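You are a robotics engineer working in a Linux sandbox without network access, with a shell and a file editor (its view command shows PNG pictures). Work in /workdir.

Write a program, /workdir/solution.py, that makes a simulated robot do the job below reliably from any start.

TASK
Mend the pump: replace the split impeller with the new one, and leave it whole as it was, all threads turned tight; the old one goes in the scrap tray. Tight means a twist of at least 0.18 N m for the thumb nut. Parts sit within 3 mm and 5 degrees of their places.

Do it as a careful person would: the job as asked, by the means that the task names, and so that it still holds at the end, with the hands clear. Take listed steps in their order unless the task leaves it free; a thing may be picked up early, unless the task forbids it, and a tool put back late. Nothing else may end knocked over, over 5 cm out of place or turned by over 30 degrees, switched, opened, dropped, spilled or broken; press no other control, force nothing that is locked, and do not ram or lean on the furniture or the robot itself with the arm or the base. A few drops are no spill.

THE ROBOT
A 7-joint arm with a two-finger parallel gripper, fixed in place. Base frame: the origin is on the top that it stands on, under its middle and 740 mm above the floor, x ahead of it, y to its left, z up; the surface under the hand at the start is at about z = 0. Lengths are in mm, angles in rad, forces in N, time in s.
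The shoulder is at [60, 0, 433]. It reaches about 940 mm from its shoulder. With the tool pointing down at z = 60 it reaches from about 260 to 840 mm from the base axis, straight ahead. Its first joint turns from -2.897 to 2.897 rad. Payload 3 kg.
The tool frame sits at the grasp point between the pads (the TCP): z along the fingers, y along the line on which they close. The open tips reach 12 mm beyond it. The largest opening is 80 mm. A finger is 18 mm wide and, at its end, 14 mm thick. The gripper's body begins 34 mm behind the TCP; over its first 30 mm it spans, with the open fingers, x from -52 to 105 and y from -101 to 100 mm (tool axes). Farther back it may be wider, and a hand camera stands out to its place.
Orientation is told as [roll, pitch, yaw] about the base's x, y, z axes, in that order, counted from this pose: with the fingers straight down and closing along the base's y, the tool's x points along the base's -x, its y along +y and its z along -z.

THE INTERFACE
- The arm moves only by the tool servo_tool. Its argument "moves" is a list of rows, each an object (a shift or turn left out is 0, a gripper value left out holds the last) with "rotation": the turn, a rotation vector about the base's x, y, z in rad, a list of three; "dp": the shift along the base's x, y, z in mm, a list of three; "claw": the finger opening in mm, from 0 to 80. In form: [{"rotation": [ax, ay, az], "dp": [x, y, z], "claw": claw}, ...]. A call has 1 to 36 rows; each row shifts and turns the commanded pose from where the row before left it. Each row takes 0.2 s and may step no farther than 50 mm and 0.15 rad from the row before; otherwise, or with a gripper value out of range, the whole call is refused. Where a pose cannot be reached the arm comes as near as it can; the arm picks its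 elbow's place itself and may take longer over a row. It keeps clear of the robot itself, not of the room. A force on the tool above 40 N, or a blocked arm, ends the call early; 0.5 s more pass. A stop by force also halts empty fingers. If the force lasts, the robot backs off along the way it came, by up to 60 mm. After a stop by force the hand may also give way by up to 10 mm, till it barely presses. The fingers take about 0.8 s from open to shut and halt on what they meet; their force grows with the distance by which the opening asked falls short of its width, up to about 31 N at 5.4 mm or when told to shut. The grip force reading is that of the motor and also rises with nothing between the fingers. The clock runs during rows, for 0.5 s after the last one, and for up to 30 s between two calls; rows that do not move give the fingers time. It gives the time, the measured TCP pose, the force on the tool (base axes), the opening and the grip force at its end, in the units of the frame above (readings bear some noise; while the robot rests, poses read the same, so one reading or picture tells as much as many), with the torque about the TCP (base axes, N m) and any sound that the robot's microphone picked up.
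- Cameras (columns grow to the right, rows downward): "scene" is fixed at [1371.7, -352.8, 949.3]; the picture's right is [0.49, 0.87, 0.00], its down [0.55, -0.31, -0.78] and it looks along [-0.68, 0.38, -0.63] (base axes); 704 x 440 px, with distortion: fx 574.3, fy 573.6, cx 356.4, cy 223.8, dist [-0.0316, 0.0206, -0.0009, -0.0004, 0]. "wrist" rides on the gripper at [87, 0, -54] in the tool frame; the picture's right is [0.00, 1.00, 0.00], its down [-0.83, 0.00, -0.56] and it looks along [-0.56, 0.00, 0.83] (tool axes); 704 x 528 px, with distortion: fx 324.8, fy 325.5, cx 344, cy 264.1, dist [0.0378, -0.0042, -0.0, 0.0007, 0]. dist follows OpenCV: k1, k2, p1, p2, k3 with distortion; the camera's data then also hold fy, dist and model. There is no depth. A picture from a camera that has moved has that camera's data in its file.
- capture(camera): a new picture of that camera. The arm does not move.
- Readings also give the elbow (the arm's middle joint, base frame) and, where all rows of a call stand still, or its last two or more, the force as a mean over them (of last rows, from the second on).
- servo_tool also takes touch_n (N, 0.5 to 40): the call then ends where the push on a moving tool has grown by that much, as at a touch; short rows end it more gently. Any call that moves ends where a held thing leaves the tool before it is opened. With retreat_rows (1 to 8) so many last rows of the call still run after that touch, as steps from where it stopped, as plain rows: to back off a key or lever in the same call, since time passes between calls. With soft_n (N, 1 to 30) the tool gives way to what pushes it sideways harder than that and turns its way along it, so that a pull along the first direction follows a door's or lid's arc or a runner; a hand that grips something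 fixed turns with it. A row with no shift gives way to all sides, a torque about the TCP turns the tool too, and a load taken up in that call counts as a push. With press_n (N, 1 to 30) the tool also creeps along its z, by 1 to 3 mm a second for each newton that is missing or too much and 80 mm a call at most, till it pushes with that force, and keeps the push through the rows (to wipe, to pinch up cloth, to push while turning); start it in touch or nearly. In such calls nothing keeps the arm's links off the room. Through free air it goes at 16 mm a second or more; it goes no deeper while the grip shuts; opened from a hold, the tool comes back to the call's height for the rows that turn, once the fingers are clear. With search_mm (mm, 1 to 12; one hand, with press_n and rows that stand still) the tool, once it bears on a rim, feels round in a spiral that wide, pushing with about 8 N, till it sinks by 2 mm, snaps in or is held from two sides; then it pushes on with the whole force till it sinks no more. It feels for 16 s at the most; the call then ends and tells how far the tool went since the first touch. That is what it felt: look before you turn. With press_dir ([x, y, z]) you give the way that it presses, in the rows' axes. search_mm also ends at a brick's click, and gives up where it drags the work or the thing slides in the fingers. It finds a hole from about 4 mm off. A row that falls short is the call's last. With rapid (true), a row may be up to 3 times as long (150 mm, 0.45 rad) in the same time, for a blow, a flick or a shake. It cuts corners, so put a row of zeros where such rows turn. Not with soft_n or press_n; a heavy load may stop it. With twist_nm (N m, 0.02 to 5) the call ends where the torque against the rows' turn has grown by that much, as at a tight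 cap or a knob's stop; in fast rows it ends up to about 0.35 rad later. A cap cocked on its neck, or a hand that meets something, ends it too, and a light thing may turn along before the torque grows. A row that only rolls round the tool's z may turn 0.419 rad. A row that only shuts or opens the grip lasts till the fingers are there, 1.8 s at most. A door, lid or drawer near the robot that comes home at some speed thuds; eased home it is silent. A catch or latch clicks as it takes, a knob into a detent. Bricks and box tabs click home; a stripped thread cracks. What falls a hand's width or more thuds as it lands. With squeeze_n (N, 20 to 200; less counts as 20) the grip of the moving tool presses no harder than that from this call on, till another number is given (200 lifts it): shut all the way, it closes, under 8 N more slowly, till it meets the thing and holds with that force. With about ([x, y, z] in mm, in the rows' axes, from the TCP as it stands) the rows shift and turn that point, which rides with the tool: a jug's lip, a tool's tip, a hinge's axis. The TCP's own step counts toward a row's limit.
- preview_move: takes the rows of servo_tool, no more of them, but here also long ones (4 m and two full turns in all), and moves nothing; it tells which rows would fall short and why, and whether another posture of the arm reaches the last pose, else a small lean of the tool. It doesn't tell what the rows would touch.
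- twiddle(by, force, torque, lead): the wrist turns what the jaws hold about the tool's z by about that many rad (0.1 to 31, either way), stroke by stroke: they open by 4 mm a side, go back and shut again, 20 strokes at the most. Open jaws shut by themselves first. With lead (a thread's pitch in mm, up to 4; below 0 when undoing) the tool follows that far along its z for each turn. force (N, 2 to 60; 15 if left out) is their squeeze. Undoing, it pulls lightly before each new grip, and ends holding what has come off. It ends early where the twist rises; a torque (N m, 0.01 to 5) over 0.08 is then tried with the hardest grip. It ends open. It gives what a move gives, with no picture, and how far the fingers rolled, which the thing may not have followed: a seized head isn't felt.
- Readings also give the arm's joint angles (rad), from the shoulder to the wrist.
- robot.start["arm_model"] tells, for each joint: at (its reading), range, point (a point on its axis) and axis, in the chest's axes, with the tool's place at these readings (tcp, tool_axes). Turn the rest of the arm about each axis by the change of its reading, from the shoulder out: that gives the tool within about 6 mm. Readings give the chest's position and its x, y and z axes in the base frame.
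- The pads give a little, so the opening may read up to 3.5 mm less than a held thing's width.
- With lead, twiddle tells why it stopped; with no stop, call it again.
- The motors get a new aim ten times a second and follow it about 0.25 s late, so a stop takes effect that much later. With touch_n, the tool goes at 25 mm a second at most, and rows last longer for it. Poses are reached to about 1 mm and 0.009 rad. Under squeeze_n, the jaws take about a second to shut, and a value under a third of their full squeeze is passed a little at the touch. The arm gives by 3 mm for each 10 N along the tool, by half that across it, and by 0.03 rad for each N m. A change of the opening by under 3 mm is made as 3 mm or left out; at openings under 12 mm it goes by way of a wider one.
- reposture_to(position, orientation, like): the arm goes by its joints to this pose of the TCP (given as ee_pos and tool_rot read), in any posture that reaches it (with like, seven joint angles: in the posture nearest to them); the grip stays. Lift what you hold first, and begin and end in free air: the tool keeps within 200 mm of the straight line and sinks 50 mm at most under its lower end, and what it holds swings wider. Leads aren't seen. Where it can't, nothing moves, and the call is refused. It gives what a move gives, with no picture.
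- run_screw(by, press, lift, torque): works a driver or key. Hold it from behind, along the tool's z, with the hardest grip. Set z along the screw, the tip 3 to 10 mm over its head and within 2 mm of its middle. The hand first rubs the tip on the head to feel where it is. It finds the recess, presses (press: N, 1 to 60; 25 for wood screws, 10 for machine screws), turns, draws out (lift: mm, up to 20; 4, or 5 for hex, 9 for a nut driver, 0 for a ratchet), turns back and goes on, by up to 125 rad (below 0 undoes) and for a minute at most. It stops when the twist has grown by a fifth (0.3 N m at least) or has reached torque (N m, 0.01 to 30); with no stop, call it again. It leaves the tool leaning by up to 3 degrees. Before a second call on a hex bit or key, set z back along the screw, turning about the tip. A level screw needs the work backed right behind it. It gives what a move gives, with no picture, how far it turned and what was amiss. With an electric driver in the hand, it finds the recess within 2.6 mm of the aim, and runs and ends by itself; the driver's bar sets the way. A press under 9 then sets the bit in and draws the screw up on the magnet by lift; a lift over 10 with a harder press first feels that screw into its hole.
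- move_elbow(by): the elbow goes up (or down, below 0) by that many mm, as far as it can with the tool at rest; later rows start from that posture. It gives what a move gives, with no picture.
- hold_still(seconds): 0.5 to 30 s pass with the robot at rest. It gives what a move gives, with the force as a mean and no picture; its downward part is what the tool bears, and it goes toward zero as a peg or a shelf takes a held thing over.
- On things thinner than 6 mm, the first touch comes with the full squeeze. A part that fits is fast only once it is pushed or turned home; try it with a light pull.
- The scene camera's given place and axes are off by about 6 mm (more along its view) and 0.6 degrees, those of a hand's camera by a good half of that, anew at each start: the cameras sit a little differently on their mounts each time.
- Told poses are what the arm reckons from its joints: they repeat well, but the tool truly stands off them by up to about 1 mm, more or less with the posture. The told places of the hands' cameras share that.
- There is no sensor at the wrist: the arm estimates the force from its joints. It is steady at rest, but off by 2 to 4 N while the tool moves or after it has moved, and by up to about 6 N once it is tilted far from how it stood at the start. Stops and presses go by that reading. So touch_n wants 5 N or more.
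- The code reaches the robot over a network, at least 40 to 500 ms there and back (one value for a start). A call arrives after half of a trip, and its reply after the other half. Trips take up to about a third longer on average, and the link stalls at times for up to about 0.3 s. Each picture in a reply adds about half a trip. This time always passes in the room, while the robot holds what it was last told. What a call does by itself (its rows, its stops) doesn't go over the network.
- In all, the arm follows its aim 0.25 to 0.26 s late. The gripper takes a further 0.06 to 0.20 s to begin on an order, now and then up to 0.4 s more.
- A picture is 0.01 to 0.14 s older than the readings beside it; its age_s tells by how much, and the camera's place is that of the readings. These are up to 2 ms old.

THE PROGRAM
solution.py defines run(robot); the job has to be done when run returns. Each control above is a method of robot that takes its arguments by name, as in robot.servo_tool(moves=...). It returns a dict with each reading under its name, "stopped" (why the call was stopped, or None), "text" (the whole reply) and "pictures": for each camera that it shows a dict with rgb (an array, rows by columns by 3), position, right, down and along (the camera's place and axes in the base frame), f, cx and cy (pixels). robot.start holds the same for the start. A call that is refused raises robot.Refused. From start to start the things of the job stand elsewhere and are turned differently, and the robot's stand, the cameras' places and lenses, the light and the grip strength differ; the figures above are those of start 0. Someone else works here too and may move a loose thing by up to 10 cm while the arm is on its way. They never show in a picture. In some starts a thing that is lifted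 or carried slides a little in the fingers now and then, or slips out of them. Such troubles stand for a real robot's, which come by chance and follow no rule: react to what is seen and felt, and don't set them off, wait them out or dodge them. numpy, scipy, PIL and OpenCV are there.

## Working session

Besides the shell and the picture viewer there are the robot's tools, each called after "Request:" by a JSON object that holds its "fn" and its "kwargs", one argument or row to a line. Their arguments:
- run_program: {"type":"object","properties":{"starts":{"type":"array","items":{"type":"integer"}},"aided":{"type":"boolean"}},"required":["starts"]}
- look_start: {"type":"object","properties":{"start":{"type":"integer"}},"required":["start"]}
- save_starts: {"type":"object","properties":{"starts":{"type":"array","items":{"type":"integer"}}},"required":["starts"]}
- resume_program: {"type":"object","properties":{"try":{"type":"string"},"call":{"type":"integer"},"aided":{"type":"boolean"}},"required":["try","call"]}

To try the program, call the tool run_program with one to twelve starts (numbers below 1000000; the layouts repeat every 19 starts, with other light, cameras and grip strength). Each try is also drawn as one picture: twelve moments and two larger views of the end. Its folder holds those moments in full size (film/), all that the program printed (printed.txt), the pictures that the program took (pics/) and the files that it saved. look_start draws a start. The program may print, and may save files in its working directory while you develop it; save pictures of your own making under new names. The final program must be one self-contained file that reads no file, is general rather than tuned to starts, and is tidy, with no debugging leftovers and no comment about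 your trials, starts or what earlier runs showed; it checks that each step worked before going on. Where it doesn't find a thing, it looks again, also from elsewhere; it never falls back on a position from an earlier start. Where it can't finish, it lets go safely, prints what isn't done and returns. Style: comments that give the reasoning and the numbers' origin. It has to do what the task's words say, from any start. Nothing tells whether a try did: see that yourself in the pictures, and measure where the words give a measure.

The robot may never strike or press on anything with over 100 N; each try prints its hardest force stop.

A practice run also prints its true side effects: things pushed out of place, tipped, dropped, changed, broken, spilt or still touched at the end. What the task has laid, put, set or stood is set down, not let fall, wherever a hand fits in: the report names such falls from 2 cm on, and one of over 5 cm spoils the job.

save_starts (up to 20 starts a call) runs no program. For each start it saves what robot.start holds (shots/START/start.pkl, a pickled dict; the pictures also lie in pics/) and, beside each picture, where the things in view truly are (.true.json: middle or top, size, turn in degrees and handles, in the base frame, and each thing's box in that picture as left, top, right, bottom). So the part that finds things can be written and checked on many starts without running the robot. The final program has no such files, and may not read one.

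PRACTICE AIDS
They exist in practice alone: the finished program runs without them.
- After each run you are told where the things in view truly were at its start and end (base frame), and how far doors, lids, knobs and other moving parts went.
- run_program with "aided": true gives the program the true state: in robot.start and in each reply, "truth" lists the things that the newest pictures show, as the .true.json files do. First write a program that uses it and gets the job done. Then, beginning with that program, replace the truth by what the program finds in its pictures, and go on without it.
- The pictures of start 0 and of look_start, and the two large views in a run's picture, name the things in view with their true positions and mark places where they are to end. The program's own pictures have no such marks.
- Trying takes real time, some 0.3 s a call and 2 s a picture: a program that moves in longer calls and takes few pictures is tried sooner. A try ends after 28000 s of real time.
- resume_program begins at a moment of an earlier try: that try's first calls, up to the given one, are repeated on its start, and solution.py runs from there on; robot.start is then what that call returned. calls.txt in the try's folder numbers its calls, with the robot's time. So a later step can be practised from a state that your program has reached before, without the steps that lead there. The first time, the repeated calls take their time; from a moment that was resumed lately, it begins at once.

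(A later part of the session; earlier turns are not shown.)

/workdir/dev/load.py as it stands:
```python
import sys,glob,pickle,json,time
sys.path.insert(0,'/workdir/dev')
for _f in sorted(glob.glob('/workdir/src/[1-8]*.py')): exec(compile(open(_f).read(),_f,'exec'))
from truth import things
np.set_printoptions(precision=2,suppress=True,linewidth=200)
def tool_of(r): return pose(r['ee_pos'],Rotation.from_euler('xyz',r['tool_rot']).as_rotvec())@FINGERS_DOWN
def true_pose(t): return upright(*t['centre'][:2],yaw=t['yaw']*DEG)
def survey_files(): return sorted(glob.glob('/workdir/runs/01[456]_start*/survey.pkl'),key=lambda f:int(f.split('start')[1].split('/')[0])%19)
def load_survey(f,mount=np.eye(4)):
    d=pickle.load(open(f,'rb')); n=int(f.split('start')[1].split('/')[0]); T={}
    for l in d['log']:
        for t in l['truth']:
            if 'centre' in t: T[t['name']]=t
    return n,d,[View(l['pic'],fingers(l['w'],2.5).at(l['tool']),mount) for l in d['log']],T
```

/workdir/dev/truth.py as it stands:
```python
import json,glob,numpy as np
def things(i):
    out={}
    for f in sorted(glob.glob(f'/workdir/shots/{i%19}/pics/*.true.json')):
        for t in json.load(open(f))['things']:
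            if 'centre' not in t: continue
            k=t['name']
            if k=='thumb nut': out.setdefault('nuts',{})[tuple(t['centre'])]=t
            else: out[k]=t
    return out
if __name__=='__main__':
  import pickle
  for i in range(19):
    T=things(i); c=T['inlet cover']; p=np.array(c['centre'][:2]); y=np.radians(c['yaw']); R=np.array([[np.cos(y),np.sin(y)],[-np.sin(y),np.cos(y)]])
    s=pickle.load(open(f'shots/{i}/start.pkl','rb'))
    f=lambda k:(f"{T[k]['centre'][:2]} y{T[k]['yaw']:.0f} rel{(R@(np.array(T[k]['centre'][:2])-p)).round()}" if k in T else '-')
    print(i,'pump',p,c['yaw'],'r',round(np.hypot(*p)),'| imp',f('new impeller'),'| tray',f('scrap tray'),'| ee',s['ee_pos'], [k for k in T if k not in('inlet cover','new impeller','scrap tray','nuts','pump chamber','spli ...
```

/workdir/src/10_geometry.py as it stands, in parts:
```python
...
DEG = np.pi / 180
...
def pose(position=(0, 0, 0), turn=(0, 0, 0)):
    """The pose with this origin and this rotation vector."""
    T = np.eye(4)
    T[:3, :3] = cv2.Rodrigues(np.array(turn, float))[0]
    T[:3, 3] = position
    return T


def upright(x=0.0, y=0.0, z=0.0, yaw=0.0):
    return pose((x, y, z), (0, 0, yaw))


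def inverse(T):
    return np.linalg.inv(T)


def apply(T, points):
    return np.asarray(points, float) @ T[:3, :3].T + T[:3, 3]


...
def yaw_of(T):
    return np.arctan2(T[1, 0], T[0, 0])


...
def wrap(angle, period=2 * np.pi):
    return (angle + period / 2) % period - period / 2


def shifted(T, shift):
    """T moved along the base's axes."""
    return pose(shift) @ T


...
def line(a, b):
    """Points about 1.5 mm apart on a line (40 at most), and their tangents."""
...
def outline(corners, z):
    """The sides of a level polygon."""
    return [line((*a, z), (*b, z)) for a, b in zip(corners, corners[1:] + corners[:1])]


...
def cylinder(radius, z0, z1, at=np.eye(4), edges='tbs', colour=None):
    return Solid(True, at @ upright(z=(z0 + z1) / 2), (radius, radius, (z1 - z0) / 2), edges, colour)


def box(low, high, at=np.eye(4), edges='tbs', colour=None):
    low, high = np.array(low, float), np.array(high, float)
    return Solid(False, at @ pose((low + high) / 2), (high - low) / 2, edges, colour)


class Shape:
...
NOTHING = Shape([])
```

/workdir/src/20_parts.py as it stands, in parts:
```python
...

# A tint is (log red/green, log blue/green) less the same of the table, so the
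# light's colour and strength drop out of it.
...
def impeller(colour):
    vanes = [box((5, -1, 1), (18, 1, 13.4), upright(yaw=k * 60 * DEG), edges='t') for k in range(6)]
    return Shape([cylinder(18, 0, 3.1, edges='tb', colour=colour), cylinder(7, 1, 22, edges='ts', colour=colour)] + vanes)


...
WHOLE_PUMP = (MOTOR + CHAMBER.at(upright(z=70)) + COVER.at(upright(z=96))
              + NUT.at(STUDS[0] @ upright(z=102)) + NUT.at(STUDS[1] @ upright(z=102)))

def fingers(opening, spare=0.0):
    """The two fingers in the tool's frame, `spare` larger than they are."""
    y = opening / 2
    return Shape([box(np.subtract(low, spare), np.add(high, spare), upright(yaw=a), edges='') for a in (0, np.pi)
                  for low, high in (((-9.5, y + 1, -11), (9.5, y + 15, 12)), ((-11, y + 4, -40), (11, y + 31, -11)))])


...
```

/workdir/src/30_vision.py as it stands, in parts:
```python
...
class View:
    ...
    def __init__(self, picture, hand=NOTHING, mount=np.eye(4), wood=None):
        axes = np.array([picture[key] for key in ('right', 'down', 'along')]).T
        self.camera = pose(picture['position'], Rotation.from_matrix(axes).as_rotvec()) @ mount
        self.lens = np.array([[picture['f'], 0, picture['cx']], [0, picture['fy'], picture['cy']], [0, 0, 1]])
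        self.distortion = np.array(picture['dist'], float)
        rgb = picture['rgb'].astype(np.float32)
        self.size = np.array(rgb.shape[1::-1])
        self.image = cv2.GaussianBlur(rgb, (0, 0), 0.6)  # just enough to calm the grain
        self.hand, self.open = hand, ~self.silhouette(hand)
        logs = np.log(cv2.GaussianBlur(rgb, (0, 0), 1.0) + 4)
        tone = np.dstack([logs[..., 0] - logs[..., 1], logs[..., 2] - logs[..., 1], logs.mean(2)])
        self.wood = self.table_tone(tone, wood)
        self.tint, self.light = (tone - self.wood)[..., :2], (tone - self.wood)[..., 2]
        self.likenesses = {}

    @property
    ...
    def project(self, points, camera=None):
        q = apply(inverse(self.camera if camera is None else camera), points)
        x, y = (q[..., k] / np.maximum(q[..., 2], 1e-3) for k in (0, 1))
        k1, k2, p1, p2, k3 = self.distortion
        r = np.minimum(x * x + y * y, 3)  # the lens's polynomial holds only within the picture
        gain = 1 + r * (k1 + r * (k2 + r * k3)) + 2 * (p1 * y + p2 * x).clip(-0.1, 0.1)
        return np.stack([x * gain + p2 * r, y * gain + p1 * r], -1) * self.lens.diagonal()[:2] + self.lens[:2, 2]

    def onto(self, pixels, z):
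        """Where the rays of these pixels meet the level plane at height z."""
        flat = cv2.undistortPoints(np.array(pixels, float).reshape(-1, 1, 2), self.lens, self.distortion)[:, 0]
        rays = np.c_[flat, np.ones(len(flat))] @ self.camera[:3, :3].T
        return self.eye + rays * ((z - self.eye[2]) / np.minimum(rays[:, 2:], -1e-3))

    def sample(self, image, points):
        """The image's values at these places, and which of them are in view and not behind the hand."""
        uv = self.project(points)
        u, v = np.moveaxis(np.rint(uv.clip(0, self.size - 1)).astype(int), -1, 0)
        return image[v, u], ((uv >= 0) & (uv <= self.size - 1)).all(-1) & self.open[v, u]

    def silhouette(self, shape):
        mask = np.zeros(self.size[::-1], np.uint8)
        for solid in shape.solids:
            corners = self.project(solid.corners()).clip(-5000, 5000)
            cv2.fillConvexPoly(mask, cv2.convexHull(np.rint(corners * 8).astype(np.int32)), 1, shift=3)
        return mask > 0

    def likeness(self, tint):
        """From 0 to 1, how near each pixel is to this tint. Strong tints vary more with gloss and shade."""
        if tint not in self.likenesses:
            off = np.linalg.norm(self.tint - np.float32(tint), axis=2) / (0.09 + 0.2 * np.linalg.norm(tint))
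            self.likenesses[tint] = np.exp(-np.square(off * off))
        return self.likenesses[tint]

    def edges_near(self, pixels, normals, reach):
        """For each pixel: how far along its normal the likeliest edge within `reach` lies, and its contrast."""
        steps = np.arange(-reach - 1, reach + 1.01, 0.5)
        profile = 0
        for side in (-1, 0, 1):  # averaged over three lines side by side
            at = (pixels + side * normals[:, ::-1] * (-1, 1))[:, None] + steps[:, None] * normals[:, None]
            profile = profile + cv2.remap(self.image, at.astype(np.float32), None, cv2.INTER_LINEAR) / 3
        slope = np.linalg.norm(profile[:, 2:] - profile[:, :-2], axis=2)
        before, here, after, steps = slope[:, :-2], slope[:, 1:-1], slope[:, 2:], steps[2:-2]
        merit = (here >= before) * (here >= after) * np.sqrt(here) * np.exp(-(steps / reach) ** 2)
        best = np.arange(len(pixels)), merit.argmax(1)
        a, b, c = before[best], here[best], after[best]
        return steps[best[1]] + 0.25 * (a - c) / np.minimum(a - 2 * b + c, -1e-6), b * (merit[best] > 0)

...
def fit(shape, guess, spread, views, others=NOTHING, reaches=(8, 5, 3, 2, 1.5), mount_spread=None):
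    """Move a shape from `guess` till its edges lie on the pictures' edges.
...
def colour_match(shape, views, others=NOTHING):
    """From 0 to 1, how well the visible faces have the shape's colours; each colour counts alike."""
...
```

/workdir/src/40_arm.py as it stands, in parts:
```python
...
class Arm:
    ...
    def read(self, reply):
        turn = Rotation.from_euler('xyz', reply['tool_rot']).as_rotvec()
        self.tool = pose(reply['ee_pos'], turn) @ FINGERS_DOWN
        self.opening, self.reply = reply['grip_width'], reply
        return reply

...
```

View /workdir/dev/m.png

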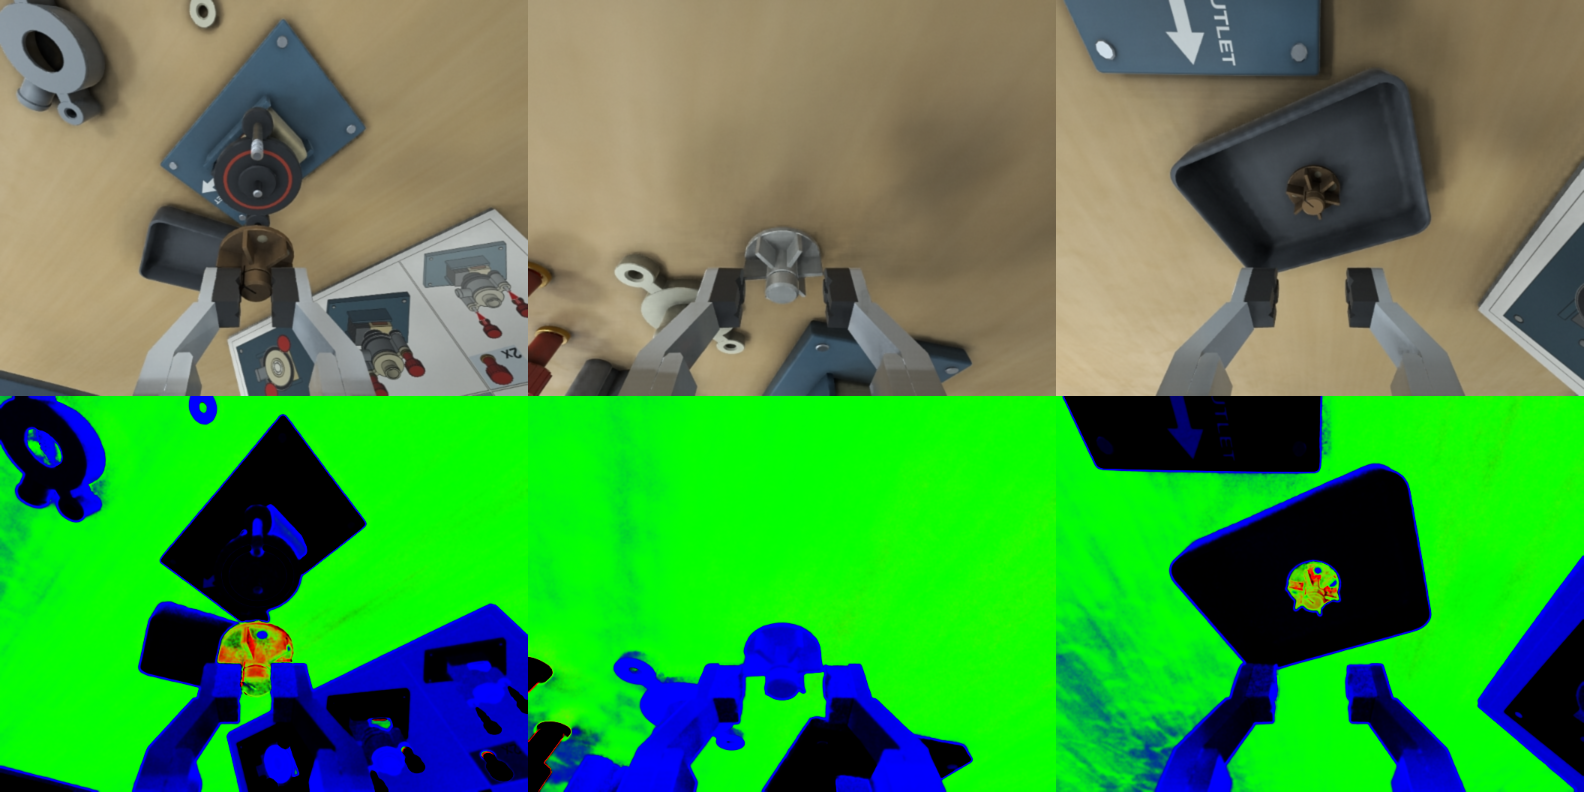

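```bash
cd /workdir; python3 - <<'EOF'
s=open('src/20_parts.py').read()
a=s.index('# A tint is'); b=s.index('STUDS =')
s=s[:a]+'''# Colours are told against the table's, so that the light's colour and strength drop out:
# log(red / green), log(blue / green), log brightness; then how far hue and brightness stray in shade.
WOOD = (0.0, 0.0, 0.0, 0.11, 0.85)
RED = (0.8, 0.2, -0.7, 0.3, 1.2)
BLUE = (-0.41, 0.45, -0.65, 0.17, 0.9)
PALE = (-0.14, 0.27, -0.05, 0.1, 0.75)
GREY = (-0.18, 0.31, -0.45, 0.14, 0.85)
DARK = (-0.19, 0.34, -0.9, 0.12, 0.6)
CREAM = (-0.12, 0.17, -0.15, 0.08, 0.95)
BROWN = (0.07, -0.01, -1.05, 0.14, 0.6)

'''+s[b:]
s=s.replace('''

def fingers(''','''
TRAY = Shape([box((-60, -45, 0), (60, 45, 4), edges='', colour=DARK)]
             + [box(low, high, upright(yaw=a), edges='', colour=DARK) for a in (0, np.pi)
                for low, high in (((-58, 45, 0), (58, 49.5, 29.5)), ((60, -43, 0), (64.5, 43, 29.5)))],
             [line(*apply(upright(yaw=a), ends)) for a in (0, np.pi)  # the rim, without its round corners
              for ends in ([(-52, 50, 30), (52, 50, 30)], [(65, -37, 30), (65, 37, 30)])])
TRAY_FLOOR = 4.0

# The leaflet is an A3 card that leans back on a foot; its frame is at the middle of its lower edge.
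LEAFLET = Shape([box((-210, 0, -3), (210, 299, 0), pose((0, 0, 1.5), (62 * DEG, 0, 0)), edges='t', colour=PALE),
                 box((-210, 5, 0), (210, 193, 3), edges='')])

# The robot's own plate overhangs the table; on it stand the arm's foot and a post.
STAND = Shape([box((-215, -135, 0), (155, 225, 105)), cylinder(95, 105, 520, upright(50)),
               cylinder(35, 105, 700, upright(-160, 165))])


def fingers(''')
open('src/20_parts.py','w').write(s)

s=open('src/30_vision.py').read()
s=s.replace('''        self.tint, self.light = (tone - self.wood)[..., :2], (tone - self.wood)[..., 2]
        self.likenesses = {}
''','''        self.tone, self.likenesses = tone - self.wood, {}
''')
a=s.index('    def likeness('); b=s.index('    def edges_near')
s=s[:a]+'''    def likeness(self, colour):
        """From 0 to 1, how near each pixel is to this colour."""
        if colour not in self.likenesses:
            off = np.square((self.tone - np.float32(colour[:3])) / np.float32(colour[3:4] + colour[3:]))
            self.likenesses[colour] = np.exp(-np.square(off.sum(2)))
        return self.likenesses[colour]

'''+s[b:]
s+='''

CELL = 5.0
PLAN = np.stack(np.meshgrid(*2 * [np.arange(-950, 951, CELL)], 0.0), -1)[:, :, 0]  # the table, as far as the arm reaches


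def looks_of(colour, points, views, known):
    """Per view, how near each place looks to the colour; NaN where it is out of sight or behind a known thing."""
    looks = []
    for view in views:
        covered = cv2.dilate(view.silhouette(known).astype(np.uint8), np.ones((7, 7))) > 0
        value, seen = view.sample(np.where(covered, np.nan, view.likeness(colour)), points)
        looks.append(np.where(seen, value, np.nan))
    return np.array(looks)


def bare_table(views):
    """The cells of PLAN that show wood from at least one side."""
    return (looks_of(WOOD, PLAN, views, NOTHING) > 0.5).any(0)


def clutter(views, known):
    """Points on whatever else stands on the table. Each cell that never shows wood is built
    up as long as no view sees the table through it."""
    looks = looks_of(WOOD, PLAN, views, known)
    standing = ndimage.binary_opening((looks <= 0.5).any(0) & ~(looks > 0.5).any(0), np.ones((3, 3)))
    points = []
    for z in np.arange(15.0, 300, 15):
        below = standing.copy()
        standing[below] = ~(looks_of(WOOD, PLAN[below] + (0, 0, z), views, known) > 0.5).any(0)
        points.append(PLAN[below & ~ndimage.binary_erosion(standing, border_value=1)] + (0, 0, z))
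    return np.vstack(points)


def find_leaflet(views, bare):
    """The leaflet's pose, or None: its lower edge has bare table before it and at both ends, and none behind it."""
    x, y = np.meshgrid(*2 * [np.arange(-52, 53) * CELL])
    best, guess = 0, None
    for yaw in np.arange(0, 360, 3) * DEG:
        u, v = np.abs(x * np.cos(yaw) + y * np.sin(yaw)), y * np.cos(yaw) - x * np.sin(yaw)
        before, behind = (u < 210) & (abs(v + 12) < 8), (u < 205) & (abs(v - 17) < 13)
        ends = (abs(u - 238) < 18) & (abs(v) < 9)
        kernel = (before / before.sum() + ends / ends.sum()) / 2 - behind / behind.sum()
        score = cv2.filter2D(bare.astype(np.float32), -1, kernel)
        if score.max() > best:
            best, guess = score.max(), upright(*PLAN[np.unravel_index(score.argmax(), score.shape)], yaw)
    if guess is None:
        return None
    T, found, _ = fit(LEAFLET, guess, (10, 10, 1, 0.01, 0.01, 0.04), views, reaches=(12, 12, 8, 8, 5, 3, 2))
    return T if found > 0.3 and colour_match(LEAFLET.at(T), views) > 0.4 else None


def slide_over(view, shape, evidence):
    """Slide the shape's outline over a picture of evidence for it. Returns how well it
    fills the best place near by (inside less around, up to 1), and the shift that takes it there."""
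    inside = view.silhouette(shape).astype(np.uint8)
    u, v, w, h = cv2.boundingRect(inside)
    if w * h < 30:
        return -1.0, np.zeros(3)
    rim, play = 2 + (w + h) // 20, (w + h) // 5
    inside = np.pad(inside[v:v + h, u:u + w], rim)
    around = cv2.dilate(inside, np.ones((2 * rim + 1, 2 * rim + 1))) - inside
    window = cv2.warpAffine(evidence, np.float32([[1, 0, rim + play - u], [0, 1, rim + play - v]]),
                            (w + 2 * (rim + play), h + 2 * (rim + play)), borderValue=0.4)
    scores = cv2.matchTemplate(window, np.float32(inside / inside.sum() - around / around.sum()), cv2.TM_CCORR)
    _, score, _, at = cv2.minMaxLoc(scores)
    middle = np.mean([solid.frame[:3, 3] for solid in shape.solids], axis=0)
    return score, view.onto(view.project(middle) + at - play, middle[2])[0] - middle


def find(shape, colour, lies, views, known):
    """Look all over the table for a loose thing that lies in one of the poses `lies`, shifted.
    Returns (merit, pose) of the best match. Blobs of its colour and size are tried first by
    outline, and the best of those by their edges."""
    corners = np.vstack([solid.corners() for solid in shape.solids])
    radius, height = np.ptp(corners, axis=0)[:2].mean() / 2, corners[:, 2].max()
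    looks = looks_of(colour, PLAN + (0, 0, height / 2), views, known)
    plan = np.nansum(looks, axis=0) / np.maximum(np.isfinite(looks).sum(0), 1)
    blobs = ndimage.gaussian_filter(plan, 0.5 * radius / CELL) - ndimage.gaussian_filter(plan, 1.1 * radius / CELL)
    peaks = np.argwhere((blobs == ndimage.maximum_filter(blobs, 7)) & (blobs > 0.06))
    guesses = []
    for cell in sorted(map(tuple, peaks), key=lambda cell: -blobs[cell])[:6]:
        box_round = PLAN[cell] + np.array([(x, y, 0.5) for x in (-1, 0, 1) for y in (-1, 0, 1)]) * (radius, radius, height)
        shown = np.isfinite(looks_of(colour, box_round, views, known)).sum(1)
        view = max(zip(shown, views), key=lambda item: (item[0], -np.linalg.norm(item[1].eye - PLAN[cell])))[1]
        evidence = np.where(view.open & ~view.silhouette(known), view.likeness(colour), np.float32(0.4))
        for lie in lies:
            T = shifted(lie, PLAN[cell])
            score, shift = slide_over(view, shape.at(T), evidence)
            guesses.append((score, shifted(T, shift)))
    best = 0.0, None
    for score, T in sorted(guesses, key=lambda item: -item[0])[:8]:
        if score > 0.25:
            T, found, _ = fit(shape, T, (4, 4, 0.7, 0.03, 0.03, 0.15), views, known, (6, 5, 4, 3, 2, 1.5))
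            merit = found * colour_match(shape.at(T), views, known)
            best = max(best, (merit, T), key=lambda item: item[0])
    return best
'''
open('src/30_vision.py','w').write(s)
EOF
cat > dev/t6.py <<'EOF'
exec(open('/workdir/dev/load.py').read())
cal=pickle.load(open('dev/cal.pkl','rb')); out={}
for f in survey_files():
    n=int(f.split('start')[1].split('/')[0]); n,d,vs,TT=load_survey(f,cal[n][1]); P=cal[n][0]; t=time.time()
    bare=bare_table(vs); L=find_leaflet(vs,bare); Lt=true_pose(TT['pump leaflet'])@upright(0,-96.5); t1=time.time()-t
    known=WHOLE_PUMP.at(P)+LEAFLET.at(L)
    mt,Tt=find(TRAY,DARK,[upright(yaw=a) for a in np.arange(0,180,12)*DEG],vs,known); t2=time.time()-t
    known+=TRAY.at(Tt)
    mi,Ti=find(impeller(PALE),PALE,[upright(yaw=a) for a in np.arange(0,60,15)*DEG],vs,known); t3=time.time()-t
    known+=impeller(PALE).at(Ti)
    m2,_=find(impeller(PALE),PALE,[upright(yaw=a) for a in np.arange(0,60,15)*DEG],vs,known)
    m3,_=find(TRAY,DARK,[upright(yaw=a) for a in np.arange(0,180,12)*DEG],vs,known); t=time.time()
    C=clutter(vs,known); t4=time.time()-t
    e=lambda T,U,p:np.r_[(inverse(U)@T)[:2,3],wrap(yaw_of(T)-yaw_of(U),p)/DEG].round(1)
    print(n,'leaf',e(L,Lt,2*np.pi),'tray',round(mt,2),round(m3,2),e(Tt,true_pose(TT['scrap tray']),np.pi),'imp',round(mi,2),round(m2,2),e(Ti,true_pose(TT['new impeller']),60*DEG),len(C),np.array([t1,t2-t1,t3-t2,t4]))
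    out[n]=dict(P=P,L=L,tray=Tt,imp=Ti,C=C,bare=bare)
pickle.dump(out,open('dev/world.pkl','wb'))
EOF
python3 dev/t6.py
```

```text
19 leaf [-0.9  0.3 -0.1] tray 0.55 0.46 [-0.7 -1.8  1.1] imp 0.47 0.23 [-2.  -0.6  0.9] 56850 [0.74 1.57 1.41 0.97]
1 leaf [ 2.6  2.1 -0.9] tray 0.52 0.17 [-2.1  0.6 -0.7] imp 0.48 0.25 [-2.1 -1.4 -1.3] 39435 [0.67 1.49 1.47 0.95]
21 leaf [ 0.  -0.   0.2] tray 0.56 0.37 [0.2 0.2 0.7] imp 0.44 0.33 [ 0.3 -0.3  0.3] 44716 [0.7  1.31 1.46 1.04]
22 leaf [-0.7  0.5 -0. ] tray 0.55 0.37 [ 1.5  0.8 -0.3] imp 0.5 0.22 [ 1.  -0.1 -0.4] 36751 [0.74 1.51 1.58 1.  ]
23 leaf [-0.5  0.9 -0.3] tray 0.52 0.5 [ 0.8  0.8 -0.4] imp 0.47 0.22 [-0.4 -1.2  0. ] 48458 [0.69 1.38 1.46 1.05]
24 leaf [-0.9  0.5 -0.4] tray 0.43 0.29 [2.6 0.1 0.3] imp 0.4 0.29 [ 0.5 -0.6 -0.3] 41937 [0.71 1.35 1.5  0.92]
25 leaf [ 2.2 -1.4 -0.6] tray 0.52 0.49 [-2.4 -1.3 -1.4] imp 0.35 0.28 [-0.8  3.  -1.4] 43163 [0.69 1.55 1.35 1.  ]
26 leaf [0.2 1.  0.1] tray 0.54 0.32 [0.2 1.  0.9] imp 0.38 0.23 [ 1.  -0.5 -0.6] 58778 [0.72 1.24 1.43 1.03]
27 leaf [ 0.5  0.4 -0. ] tray 0.48 0.33 [ 0.4 -1.1 -1.5] imp 0.48 0.26 [ 0.2 -0.1  0.1] 62144 [0.75 1.54 1.62 0.99]
28 leaf [ 1.5  1.3 -1.2] tray 0.6 0.38 [-1.9  0.4 -0.6] imp 0.48 0.22 [-0.1  1.6 -1. ] 67665 [0.73 1.58 1.64 0.98]
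29 leaf [-0.3  0.6 -0.5] tray 0.47 0.44 [ 0.3 -0.2 -0.4] imp 0.48 0.27 [ 0.1  0.2 -0.4] 54232 [0.71 1.26 1.53 0.94]
30 leaf [-5.3  4.4  0.2] tray 0.54 0.38 [-1.   1.   0.9] imp 0.46 0.3 [-0.1  0.5 -0.2] 51655 [0.69 1.55 1.5  1.02]
31 leaf [ 1.6  0.1 -0.1] tray 0.55 0.44 [ 1.1 -0.5 -1.2] imp 0.45 0.29 [ 0.7  0.8 -0.4] 54445 [0.71 1.45 1.65 0.95]
32 leaf [0.6 1.  0.5] tray 0.57 0.33 [0.6 0.7 0.5] imp 0.47 0.31 [ 0.  -0.1 -0.1] 38770 [0.7  1.42 1.54 0.95]
33 leaf [0.8 0.3 0.1] tray 0.48 0.41 [-1.1  0.1 -0.2] imp 0.4 0.16 [-0.2  0.3  0.4] 56487 [0.7  1.39 1.52 0.98]
15 leaf [-1.2  0.9  0.3] tray 0.48 0.23 [-0.3 -1.8  0. ] imp 0.48 0.32 [ 0.5 -0.7  0.5] 43400 [0.72 1.53 1.52 1.02]
35 leaf [-1.6  0.2 -0.4] tray 0.49 0.43 [1.  1.  0.2] imp 0.49 0.38 [-0.2 -0.  -0.4] 45897 [0.75 1.49 1.54 1.01]
36 leaf [-329.5 -544.3  178.8] tray 0.5 0.45 [ 1.   0.5 -1.2] imp 0.4 0.23 [0.5 0.3 0.3] 42036 [0.75 1.35 1.77 1.13]
37 leaf [-0.7  6.2  1. ] tray 0.58 0.41 [0.2 1.1 0.3] imp 0.4 0.31 [ 0.1 -0.2  0.2] 71158 [0.75 1.63 1.35 1.02]
```

```bash
cd /workdir; python3 - <<'EOF'
s=open('src/30_vision.py').read()
a=s.index('def bare_table('); b=s.index('def clutter(')
s=s[:a]+'''def bare_table(views):
    """The cells of PLAN that show wood from at least one side, and the whole top, which is their hull."""
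    patches, _ = ndimage.label(ndimage.binary_opening((looks_of(WOOD, PLAN, views, NOTHING) > 0.5).any(0)))
    bare = patches == 1 + np.bincount(patches.ravel(), minlength=2)[1:].argmax()
    top = np.zeros(bare.shape, np.uint8)
    if bare.any():
        cv2.fillConvexPoly(top, cv2.convexHull(cv2.findNonZero(bare.astype(np.uint8))), 1)
    return bare, ndimage.binary_erosion(top, iterations=3)


'''+s[b:]
a=s.index('def find_leaflet('); b=s.index('def slide_over(')
s=s[:a]+'''def find_leaflet(views, bare, top):
    """The leaflet's pose, or None. Its lower edge has bare table before it and at its ends, and none behind it."""
    x, y = np.meshgrid(*2 * [np.arange(-52, 53) * CELL])
    covered, guesses = (top & ~bare).astype(np.float32), []
    for yaw in np.arange(0, 360, 3) * DEG:
        u, v = np.abs(x * np.cos(yaw) + y * np.sin(yaw)), y * np.cos(yaw) - x * np.sin(yaw)
        before, behind = (u < 210) & (abs(v + 9) < 7), (u < 210) & (abs(v - 13) < 11)
        ends = (abs(u - 235) < 22) & (abs(v - 8) < 8)
        score = cv2.filter2D(covered, -1, behind / behind.sum() - before / before.sum() - 0.2 * ends / ends.sum())
        guesses.append((score.max(), upright(*PLAN[np.unravel_index(score.argmax(), score.shape)], yaw)))
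    fits = [fit(LEAFLET, T, (10, 10, 1, 0.01, 0.01, 0.04), views, reaches=(16, 12, 12, 8, 8, 5, 3, 2))
            for _, T in sorted(guesses, key=lambda item: -item[0])[:3]]
    T, found, _ = max(fits, key=lambda item: item[1])
    print(round(found,2), round(colour_match(LEAFLET.at(T), views),2), end=' ')
    return T if found > 0.4 and colour_match(LEAFLET.at(T), views) > 0.4 else None


'''+s[b:]
s=s.replace("def find(shape, colour, lies, views, known):","def find(shape, colour, lies, views, known, top):")
s=s.replace("(blobs > 0.06))","(blobs > 0.06) & top)")
s=s.replace("merit = found * colour_match(shape.at(T), views, known)","merit = found * score * colour_match(shape.at(T), views, known)")
open('src/30_vision.py','w').write(s)
s=open('dev/t6.py').read()
s=s.replace("bare=bare_table(vs); L=find_leaflet(vs,bare)","bare,top=bare_table(vs); L=find_leaflet(vs,bare,top)").replace("vs,known)","vs,known,top)").replace("clutter(vs,known,top)","clutter(vs,known)").replace("bare=bare","bare=bare,top=top").replace(",np.array([t1,t2-t1,t3-t2,t4])","")
open('dev/t6.py','w').write(s)
EOF
python3 dev/t6.py
```

```text
0.94 0.68 19 leaf [-0.9  0.3 -0.1] tray 0.43 0.07 [-0.7 -1.8  1.1] imp 0.37 0.03 [-2.  -0.6  0.9] 56850
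0.93 0.59 1 leaf [ 2.6  2.1 -0.9] tray 0.44 0.0 [-2.1  0.6 -0.7] imp 0.4 0.06 [-2.1 -1.4 -1.3] 39435
0.95 0.65 21 leaf [ 0.  -0.   0.2] tray 0.38 0.07 [ 0.2 -0.  -0.7] imp 0.3 0.05 [ 0.3 -0.3  0.3] 44716
0.94 0.6 22 leaf [-0.7  0.5 -0. ] tray 0.38 0.12 [ 1.5  0.8 -0.3] imp 0.38 0.05 [ 1.  -0.1 -0.4] 36751
0.78 0.65 23 leaf [7.4 1.7 0.1] tray 0.32 0.06 [ 0.8  1.1 -0.7] imp 0.39 0.04 [-0.4 -1.2  0. ] 49006
0.89 0.63 24 leaf [-0.9  0.5 -0.4] tray 0.23 0.1 [ 0.7 -0.6 -0.7] imp 0.25 0.02 [ 0.5 -0.7 -0.3] 41937
0.93 0.66 25 leaf [ 2.2 -1.4 -0.6] tray 0.43 0.07 [-2.5 -1.3 -1.3] imp 0.21 0.02 [-0.8  3.  -1.4] 43166
0.63 0.66 26 leaf [-2.2  7.2  1.6] tray 0.33 0.04 [0.2 1.  0.9] imp 0.26 0.03 [ 1.  -0.4 -0.8] 58683
0.89 0.64 27 leaf [ 0.4  0.4 -0. ] tray 0.37 0.06 [ 0.4 -1.1 -1.5] imp 0.38 0.04 [ 0.2 -0.1 -0.1] 62144
0.91 0.64 28 leaf [ 1.5  1.3 -1.2] tray 0.41 0.09 [-1.6  0.6 -0.3] imp 0.36 0.02 [-0.1  1.6 -1. ] 67665
0.9 0.66 29 leaf [-0.3  0.6 -0.5] tray 0.31 0.08 [ 0.3 -0.2 -0.4] imp 0.42 0.03 [ 0.1  0.2 -0.4] 54232
0.92 0.65 30 leaf [-0.6  1.2  0.2] tray 0.38 0.05 [-1.   1.   0.9] imp 0.34 0.02 [-0.1  0.5 -0.2] 51560
0.88 0.62 31 leaf [ 1.6  0.1 -0.1] tray 0.38 0.06 [ 1.1 -0.5 -1.2] imp 0.31 0.05 [ 0.7  0.7 -0.4] 54445
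0.92 0.66 32 leaf [0.6 1.  0.5] tray 0.46 0.06 [0.6 0.7 0.5] imp 0.38 0.02 [ 0.  -0.1 -0.1] 38770
0.86 0.65 33 leaf [0.8 0.3 0.1] tray 0.32 0.06 [-1.1  0.1 -0.2] imp 0.24 0.02 [-0.2  0.3  0.4] 56487
0.9 0.66 15 leaf [-1.2  0.9  0.3] tray 0.34 0.08 [-0.2 -1.7 -0. ] imp 0.41 0.01 [ 0.5 -0.7  0.5] 43400
0.94 0.67 35 leaf [-1.6  0.2 -0.4] tray 0.35 0.08 [1.  1.  0.2] imp 0.33 0.05 [-0.2 -0.  -0.4] 45897
0.24 0.79 Traceback (most recent call last):
  File "/workdir/dev/t6.py", line 6, in <module>
    known=WHOLE_PUMP.at(P)+LEAFLET.at(L)
                           ~~~~~~~~~~^^^
  File "/workdir/src/10_geometry.py", line 169, in at
    return Shape([Solid(s.round, T @ s.frame, s.half, s.edges, s.colour) for s in self.solids],
                                 ~~^~~~~~~~~
ValueError: matmul: Input operand 0 does not have enough dimensions (has 0, gufunc core with signature (n?,k),(k,m?)->(n?,m?) requires 1)
```

```bash
cd /workdir; python3 - <<'EOF'
s=open('src/30_vision.py').read()
a=s.index('def find_leaflet('); b=s.index('def slide_over(')
s=s[:a]+'''def find_leaflet(views, bare, top):
    """The leaflet's pose, or None. Its lower edge has bare table before it and none behind it;
    its whole outline then has wood just outside and none just inside."""
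    x, y = np.meshgrid(*2 * [np.arange(-43, 44) * CELL])
    covered, guesses = (top & ~bare).astype(np.float32), []
    for yaw in np.arange(0, 360, 3) * DEG:
        u, v = np.abs(x * np.cos(yaw) + y * np.sin(yaw)), y * np.cos(yaw) - x * np.sin(yaw)
        before, behind = (u < 210) & (abs(v + 9) < 7), (u < 210) & (abs(v - 13) < 11)
        score = cv2.filter2D(covered, -1, behind / behind.sum() - before / before.sum())
        guesses.append((score.max(), upright(*PLAN[np.unravel_index(score.argmax(), score.shape)], yaw)))
    T = max(guesses, key=lambda item: item[0])[1]
    rims = [apply(LEAFLET_CARD, np.vstack([P[::4] for P, _ in outline([(-u, -v), (u, -v), (u, 299 + v), (-u, 299 + v)], 0)]))
            for u, v in ((213, 3), (207, -3))]
    for steps in ((12, 3, 0.015), (3, 1.5, 0.004)):
        near = [T @ upright(u, v, 0, yaw) for u, v, yaw in np.mgrid[-8:9, -4:5, -3:4].reshape(3, -1).T * steps]
        outside, inside = (looks_of(WOOD, np.array([apply(U, rim) for U in near]), views, NOTHING) for rim in rims)
        T = near[np.nansum(outside - 2 * inside, axis=(0, 2)).argmax()]
    T, found, _ = fit(LEAFLET, T, (3, 3, 1, 0.01, 0.01, 0.01), views, reaches=(4, 3, 2))
    print(round(found,2), round(colour_match(LEAFLET.at(T), views),2), end=' ')
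    return T if found > 0.5 and colour_match(LEAFLET.at(T), views) > 0.4 else None


'''+s[b:]
open('src/30_vision.py','w').write(s)
s=open('src/20_parts.py').read()
s=s.replace('''LEAFLET = Shape([box((-210, 0, -3), (210, 299, 0), pose((0, 0, 1.5), (62 * DEG, 0, 0)), edges='t', colour=PALE),''','''LEAFLET_CARD = pose((0, 0, 1.5), (62 * DEG, 0, 0))
LEAFLET = Shape([box((-210, 0, -3), (210, 299, 0), LEAFLET_CARD, edges='t', colour=PALE),''')
open('src/20_parts.py','w').write(s)
EOF
python3 dev/t6.py | cut -c1-70
```

```text
0.05 0.8 Traceback (most recent call last):
  File "/workdir/dev/t6.py", line 6, in <module>
    known=WHOLE_PUMP.at(P)+LEAFLET.at(L)
                           ~~~~~~~~~~^^^
  File "/workdir/src/10_geometry.py", line 169, in at
    return Shape([Solid(s.round, T @ s.frame, s.half, s.edges, s.colour) for s in self.solids],
                                 ~~^~~~~~~~~
ValueError: matmul: Input operand 0 does not have enough dimensions (has 0, gufunc core with signature (n?,k),(k,m?)->(n?,m?) requires 1)
```

```bash
cd /workdir; cat > dev/t7.py <<'EOF'
exec(open('/workdir/dev/load.py').read())
cal=pickle.load(open('dev/cal.pkl','rb')); ims=[]
for f in survey_files():
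    n=int(f.split('start')[1].split('/')[0]); n,d,vs,TT=load_survey(f,cal[n][1]); bare,top=bare_table(vs); Lt=true_pose(TT['pump leaflet'])@upright(0,-96.5)
    x, y = np.meshgrid(*2 * [np.arange(-43, 44) * CELL])
    covered, guesses = (top & ~bare).astype(np.float32), []
    for yaw in np.arange(0, 360, 3) * DEG:
        u, v = np.abs(x * np.cos(yaw) + y * np.sin(yaw)), y * np.cos(yaw) - x * np.sin(yaw)
        before, behind = (u < 210) & (abs(v + 9) < 7), (u < 210) & (abs(v - 13) < 11)
        score = cv2.filter2D(covered, -1, behind / behind.sum() - before / before.sum())
        guesses.append((score.max(), upright(*PLAN[np.unravel_index(score.argmax(), score.shape)], yaw)))
    guesses.sort(key=lambda g:-g[0])
    print(n,[(round(float(s),2),*[int(a) for a in (inverse(Lt)@T)[:2,3]],int(yaw_of(inverse(Lt)@T)/DEG)) for s,T in guesses[:4]])
    if n in(19,36,24): ims.append((top*100+bare*120).astype(np.uint8)[::-1])
cv2.imwrite('dev/m.png',np.hstack(ims))
EOF
python3 dev/t7.py
```

```text
19 [(1.0, 31, 179, 179), (1.0, -753, -408, -88), (0.96, -7, 3, -1), (0.9, 12, -1, 2)]
1 [(1.0, 34, 146, -159), (0.99, -5, 4, 0), (0.9, -10, 5, -2), (0.85, 23, 142, -162)]
21 [(1.0, -3, 2, 0), (1.0, -89, 237, 174), (0.99, -646, -322, -63), (0.84, -642, -332, -65)]
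22 [(1.0, -647, -308, -67), (0.97, 6, 2, 1), (0.97, -8, 172, 157), (0.91, 35, 155, 160)]
23 [(1.0, 7, 2, 0), (1.0, -705, -91, -83), (0.97, 32, 230, 156), (0.91, -110, 298, 153)]
24 [(1.0, -7, 1, 0), (1.0, -219, 364, 167), (1.0, -625, -1, -102), (1.0, -321, 190, -60)]
25 [(1.0, 52, 184, 169), (1.0, -805, -277, -95), (0.94, 1, -1, -1), (0.94, 1, -1, 1)]
26 [(1.0, -139, 259, 175), (0.98, -11, 2, 1), (0.93, -581, -324, -68), (0.89, -577, -334, -71)]
27 [(1.0, -262, 274, 178), (0.98, -542, -280, -71), (0.96, -12, 0, 1), (0.91, -17, 1, -2)]
28 [(1.0, -135, 238, -170), (0.98, -2, 2, -2), (0.97, -447, -410, -53), (0.92, -461, -392, -49)]
29 [(1.0, -103, 226, -177), (1.0, -662, -383, -87), (0.98, 7, 1, 0), (0.84, 2, 1, -2)]
30 [(1.0, -89, 203, 179), (1.0, -684, -376, -91), (0.99, -12, 1, -1), (0.89, 7, 1, 2)]
31 [(1.0, -2, 1, 0), (1.0, -213, 268, 171), (1.0, -653, -173, -99), (0.86, -656, -162, -102)]
32 [(1.0, -50, 220, 177), (1.0, -766, -195, -93), (1.0, -2, 1, 0), (0.94, -553, 90, 132)]
33 [(1.0, 111, 238, 169), (1.0, -4, 1, 1), (1.0, -745, -251, -89), (0.88, -4, 1, -2)]
15 [(1.0, 2, 2, 0), (1.0, -136, 249, -168), (0.94, -601, -401, -63), (0.93, -567, -465, -60)]
35 [(1.0, -741, -329, -88), (0.98, -39, 205, 179), (0.98, 2, 1, -1), (0.93, -4, 206, -178)]
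36 [(1.0, -531, 115, -136), (0.99, 50, 250, 173), (0.89, 20, 256, 170), (0.87, -552, 101, -139)]
37 [(1.0, -6, 3, 0), (1.0, -16, 193, 180), (1.0, -766, -396, -90), (0.89, -766, -391, -87)]
```

View /workdir/dev/m.png

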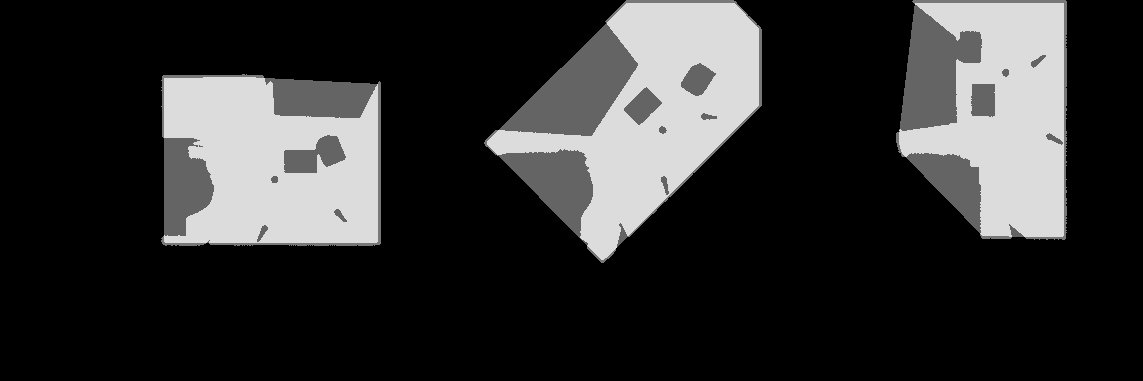

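```bash
cd /workdir; python3 - <<'EOF'
s=open('src/30_vision.py').read()
a=s.index('def find_leaflet('); b=s.index('def slide_over(')
s=s[:a]+'''def find_leaflet(views, bare, top):
    """The leaflet's pose, or None. Its lower edge has bare table before it and none behind it;
    its whole outline then has wood just outside and none just inside."""
    x, y = np.meshgrid(*2 * [np.arange(-43, 44) * CELL])
    guesses = []
    for yaw in np.arange(0, 360, 3) * DEG:
        u, v = np.abs(x * np.cos(yaw) + y * np.sin(yaw)), y * np.cos(yaw) - x * np.sin(yaw)
        strips = (bare, (u < 210) & (abs(v + 9) < 7)), (top & ~bare, (u < 210) & (abs(v - 13) < 11))
        score = sum(cv2.filter2D(np.float32(cells), -1, strip / strip.sum()) for cells, strip in strips)
        guesses.append((score.max(), upright(*PLAN[np.unravel_index(score.argmax(), score.shape)], yaw)))
    rims = [np.vstack([P[::4] for P, _ in outline([(-u, -v), (u, -v), (u, 299 + v), (-u, 299 + v)], 0)])
            for u, v in ((213, 3), (207, -3))]
    for _, T in sorted(guesses, key=lambda item: -item[0])[:10]:
        for steps in ((12, 3, 0.015), (3, 1.5, 0.004)):
            near = [T @ upright(u, v, 0, yaw) for u, v, yaw in np.mgrid[-8:9, -4:5, -3:4].reshape(3, -1).T * steps]
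            outside, inside = (looks_of(WOOD, np.array([apply(U @ LEAFLET_CARD, rim) for U in near]), views, NOTHING)
                               for rim in rims)
            T = near[np.nansum(outside - 2 * inside, axis=(0, 2)).argmax()]
        T, found, _ = fit(LEAFLET, T, (3, 3, 1, 0.01, 0.01, 0.01), views, reaches=(4, 3, 2))
        print(round(found,2), round(colour_match(LEAFLET.at(T), views),2), end=' ')
        if found > 0.6 and colour_match(LEAFLET.at(T), views) > 0.4:
            return T
    return None


'''+s[b:]
open('src/30_vision.py','w').write(s)
EOF
python3 dev/t6.py | cut -c1-130
```

```text
0.61 0.65 19 leaf [-1.  -1.5 -0.2] tray 0.43 0.07 [-0.7 -1.8  1.1] imp 0.37 0.03 [-2.  -0.6  0.9] 56850
0.93 0.59 1 leaf [ 2.6  2.1 -0.9] tray 0.44 0.0 [-2.1  0.6 -0.7] imp 0.4 0.06 [-2.1 -1.4 -1.3] 39435
0.95 0.65 21 leaf [-0.  -0.   0.2] tray 0.38 0.07 [ 0.2 -0.  -0.7] imp 0.3 0.05 [ 0.3 -0.3  0.3] 44716
0.94 0.6 22 leaf [-0.8  0.5 -0. ] tray 0.38 0.12 [ 1.5  0.8 -0.3] imp 0.38 0.05 [ 1.  -0.1 -0.4] 36751
0.92 0.64 23 leaf [-0.5  0.9 -0.3] tray 0.32 0.06 [ 0.8  1.1 -0.7] imp 0.39 0.04 [-0.4 -1.2  0. ] 48458
0.89 0.63 24 leaf [-0.9  0.5 -0.4] tray 0.23 0.1 [ 0.7 -0.6 -0.7] imp 0.25 0.02 [ 0.5 -0.7 -0.3] 41937
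0.93 0.66 25 leaf [ 2.2 -1.5 -0.6] tray 0.43 0.07 [-2.5 -1.3 -1.3] imp 0.21 0.02 [-0.8  3.  -1.4] 43166
0.93 0.65 26 leaf [0.2 1.  0.1] tray 0.33 0.04 [0.2 1.  0.9] imp 0.26 0.03 [ 1.  -0.4 -0.8] 58778
0.9 0.63 27 leaf [ 0.5  0.4 -0. ] tray 0.37 0.06 [ 0.4 -1.1 -1.5] imp 0.38 0.04 [ 0.2 -0.1 -0.1] 62144
0.91 0.64 28 leaf [ 1.4  1.3 -1.2] tray 0.41 0.09 [-1.6  0.6 -0.3] imp 0.36 0.02 [-0.1  1.6 -1. ] 67665
0.89 0.66 29 leaf [-0.3  0.6 -0.5] tray 0.31 0.08 [ 0.3 -0.2 -0.4] imp 0.42 0.03 [ 0.1  0.2 -0.4] 54232
0.92 0.65 30 leaf [-0.6  1.2  0.2] tray 0.38 0.05 [-1.   1.   0.9] imp 0.34 0.02 [-0.1  0.5 -0.2] 51560
0.86 0.62 31 leaf [ 1.6  0.1 -0.1] tray 0.38 0.06 [ 1.1 -0.5 -1.2] imp 0.31 0.05 [ 0.7  0.7 -0.4] 54445
0.92 0.66 32 leaf [0.6 1.  0.5] tray 0.46 0.06 [0.6 0.7 0.5] imp 0.38 0.02 [ 0.  -0.1 -0.1] 38770
0.86 0.65 33 leaf [0.8 0.3 0.1] tray 0.32 0.06 [-1.1  0.1 -0.2] imp 0.24 0.02 [-0.2  0.3  0.4] 56487
0.9 0.66 15 leaf [-1.2  0.9  0.3] tray 0.34 0.08 [-0.2 -1.7 -0. ] imp 0.41 0.01 [ 0.5 -0.7  0.5] 43400
0.94 0.67 35 leaf [-1.6  0.2 -0.4] tray 0.35 0.08 [1.  1.  0.2] imp 0.33 0.05 [-0.2 -0.  -0.4] 45897
0.89 0.67 36 leaf [ 0.5  1.  -0.7] tray 0.35 0.1 [ 1.1  0.5 -1.2] imp 0.24 0.06 [0.5 0.3 0.3] 36029
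0.95 0.65 37 leaf [-0.5  0.4 -0.7] tray 0.45 0.05 [0.2 1.1 0.3] imp 0.26 0.08 [ 0.1 -0.2  0.2] 70645
```

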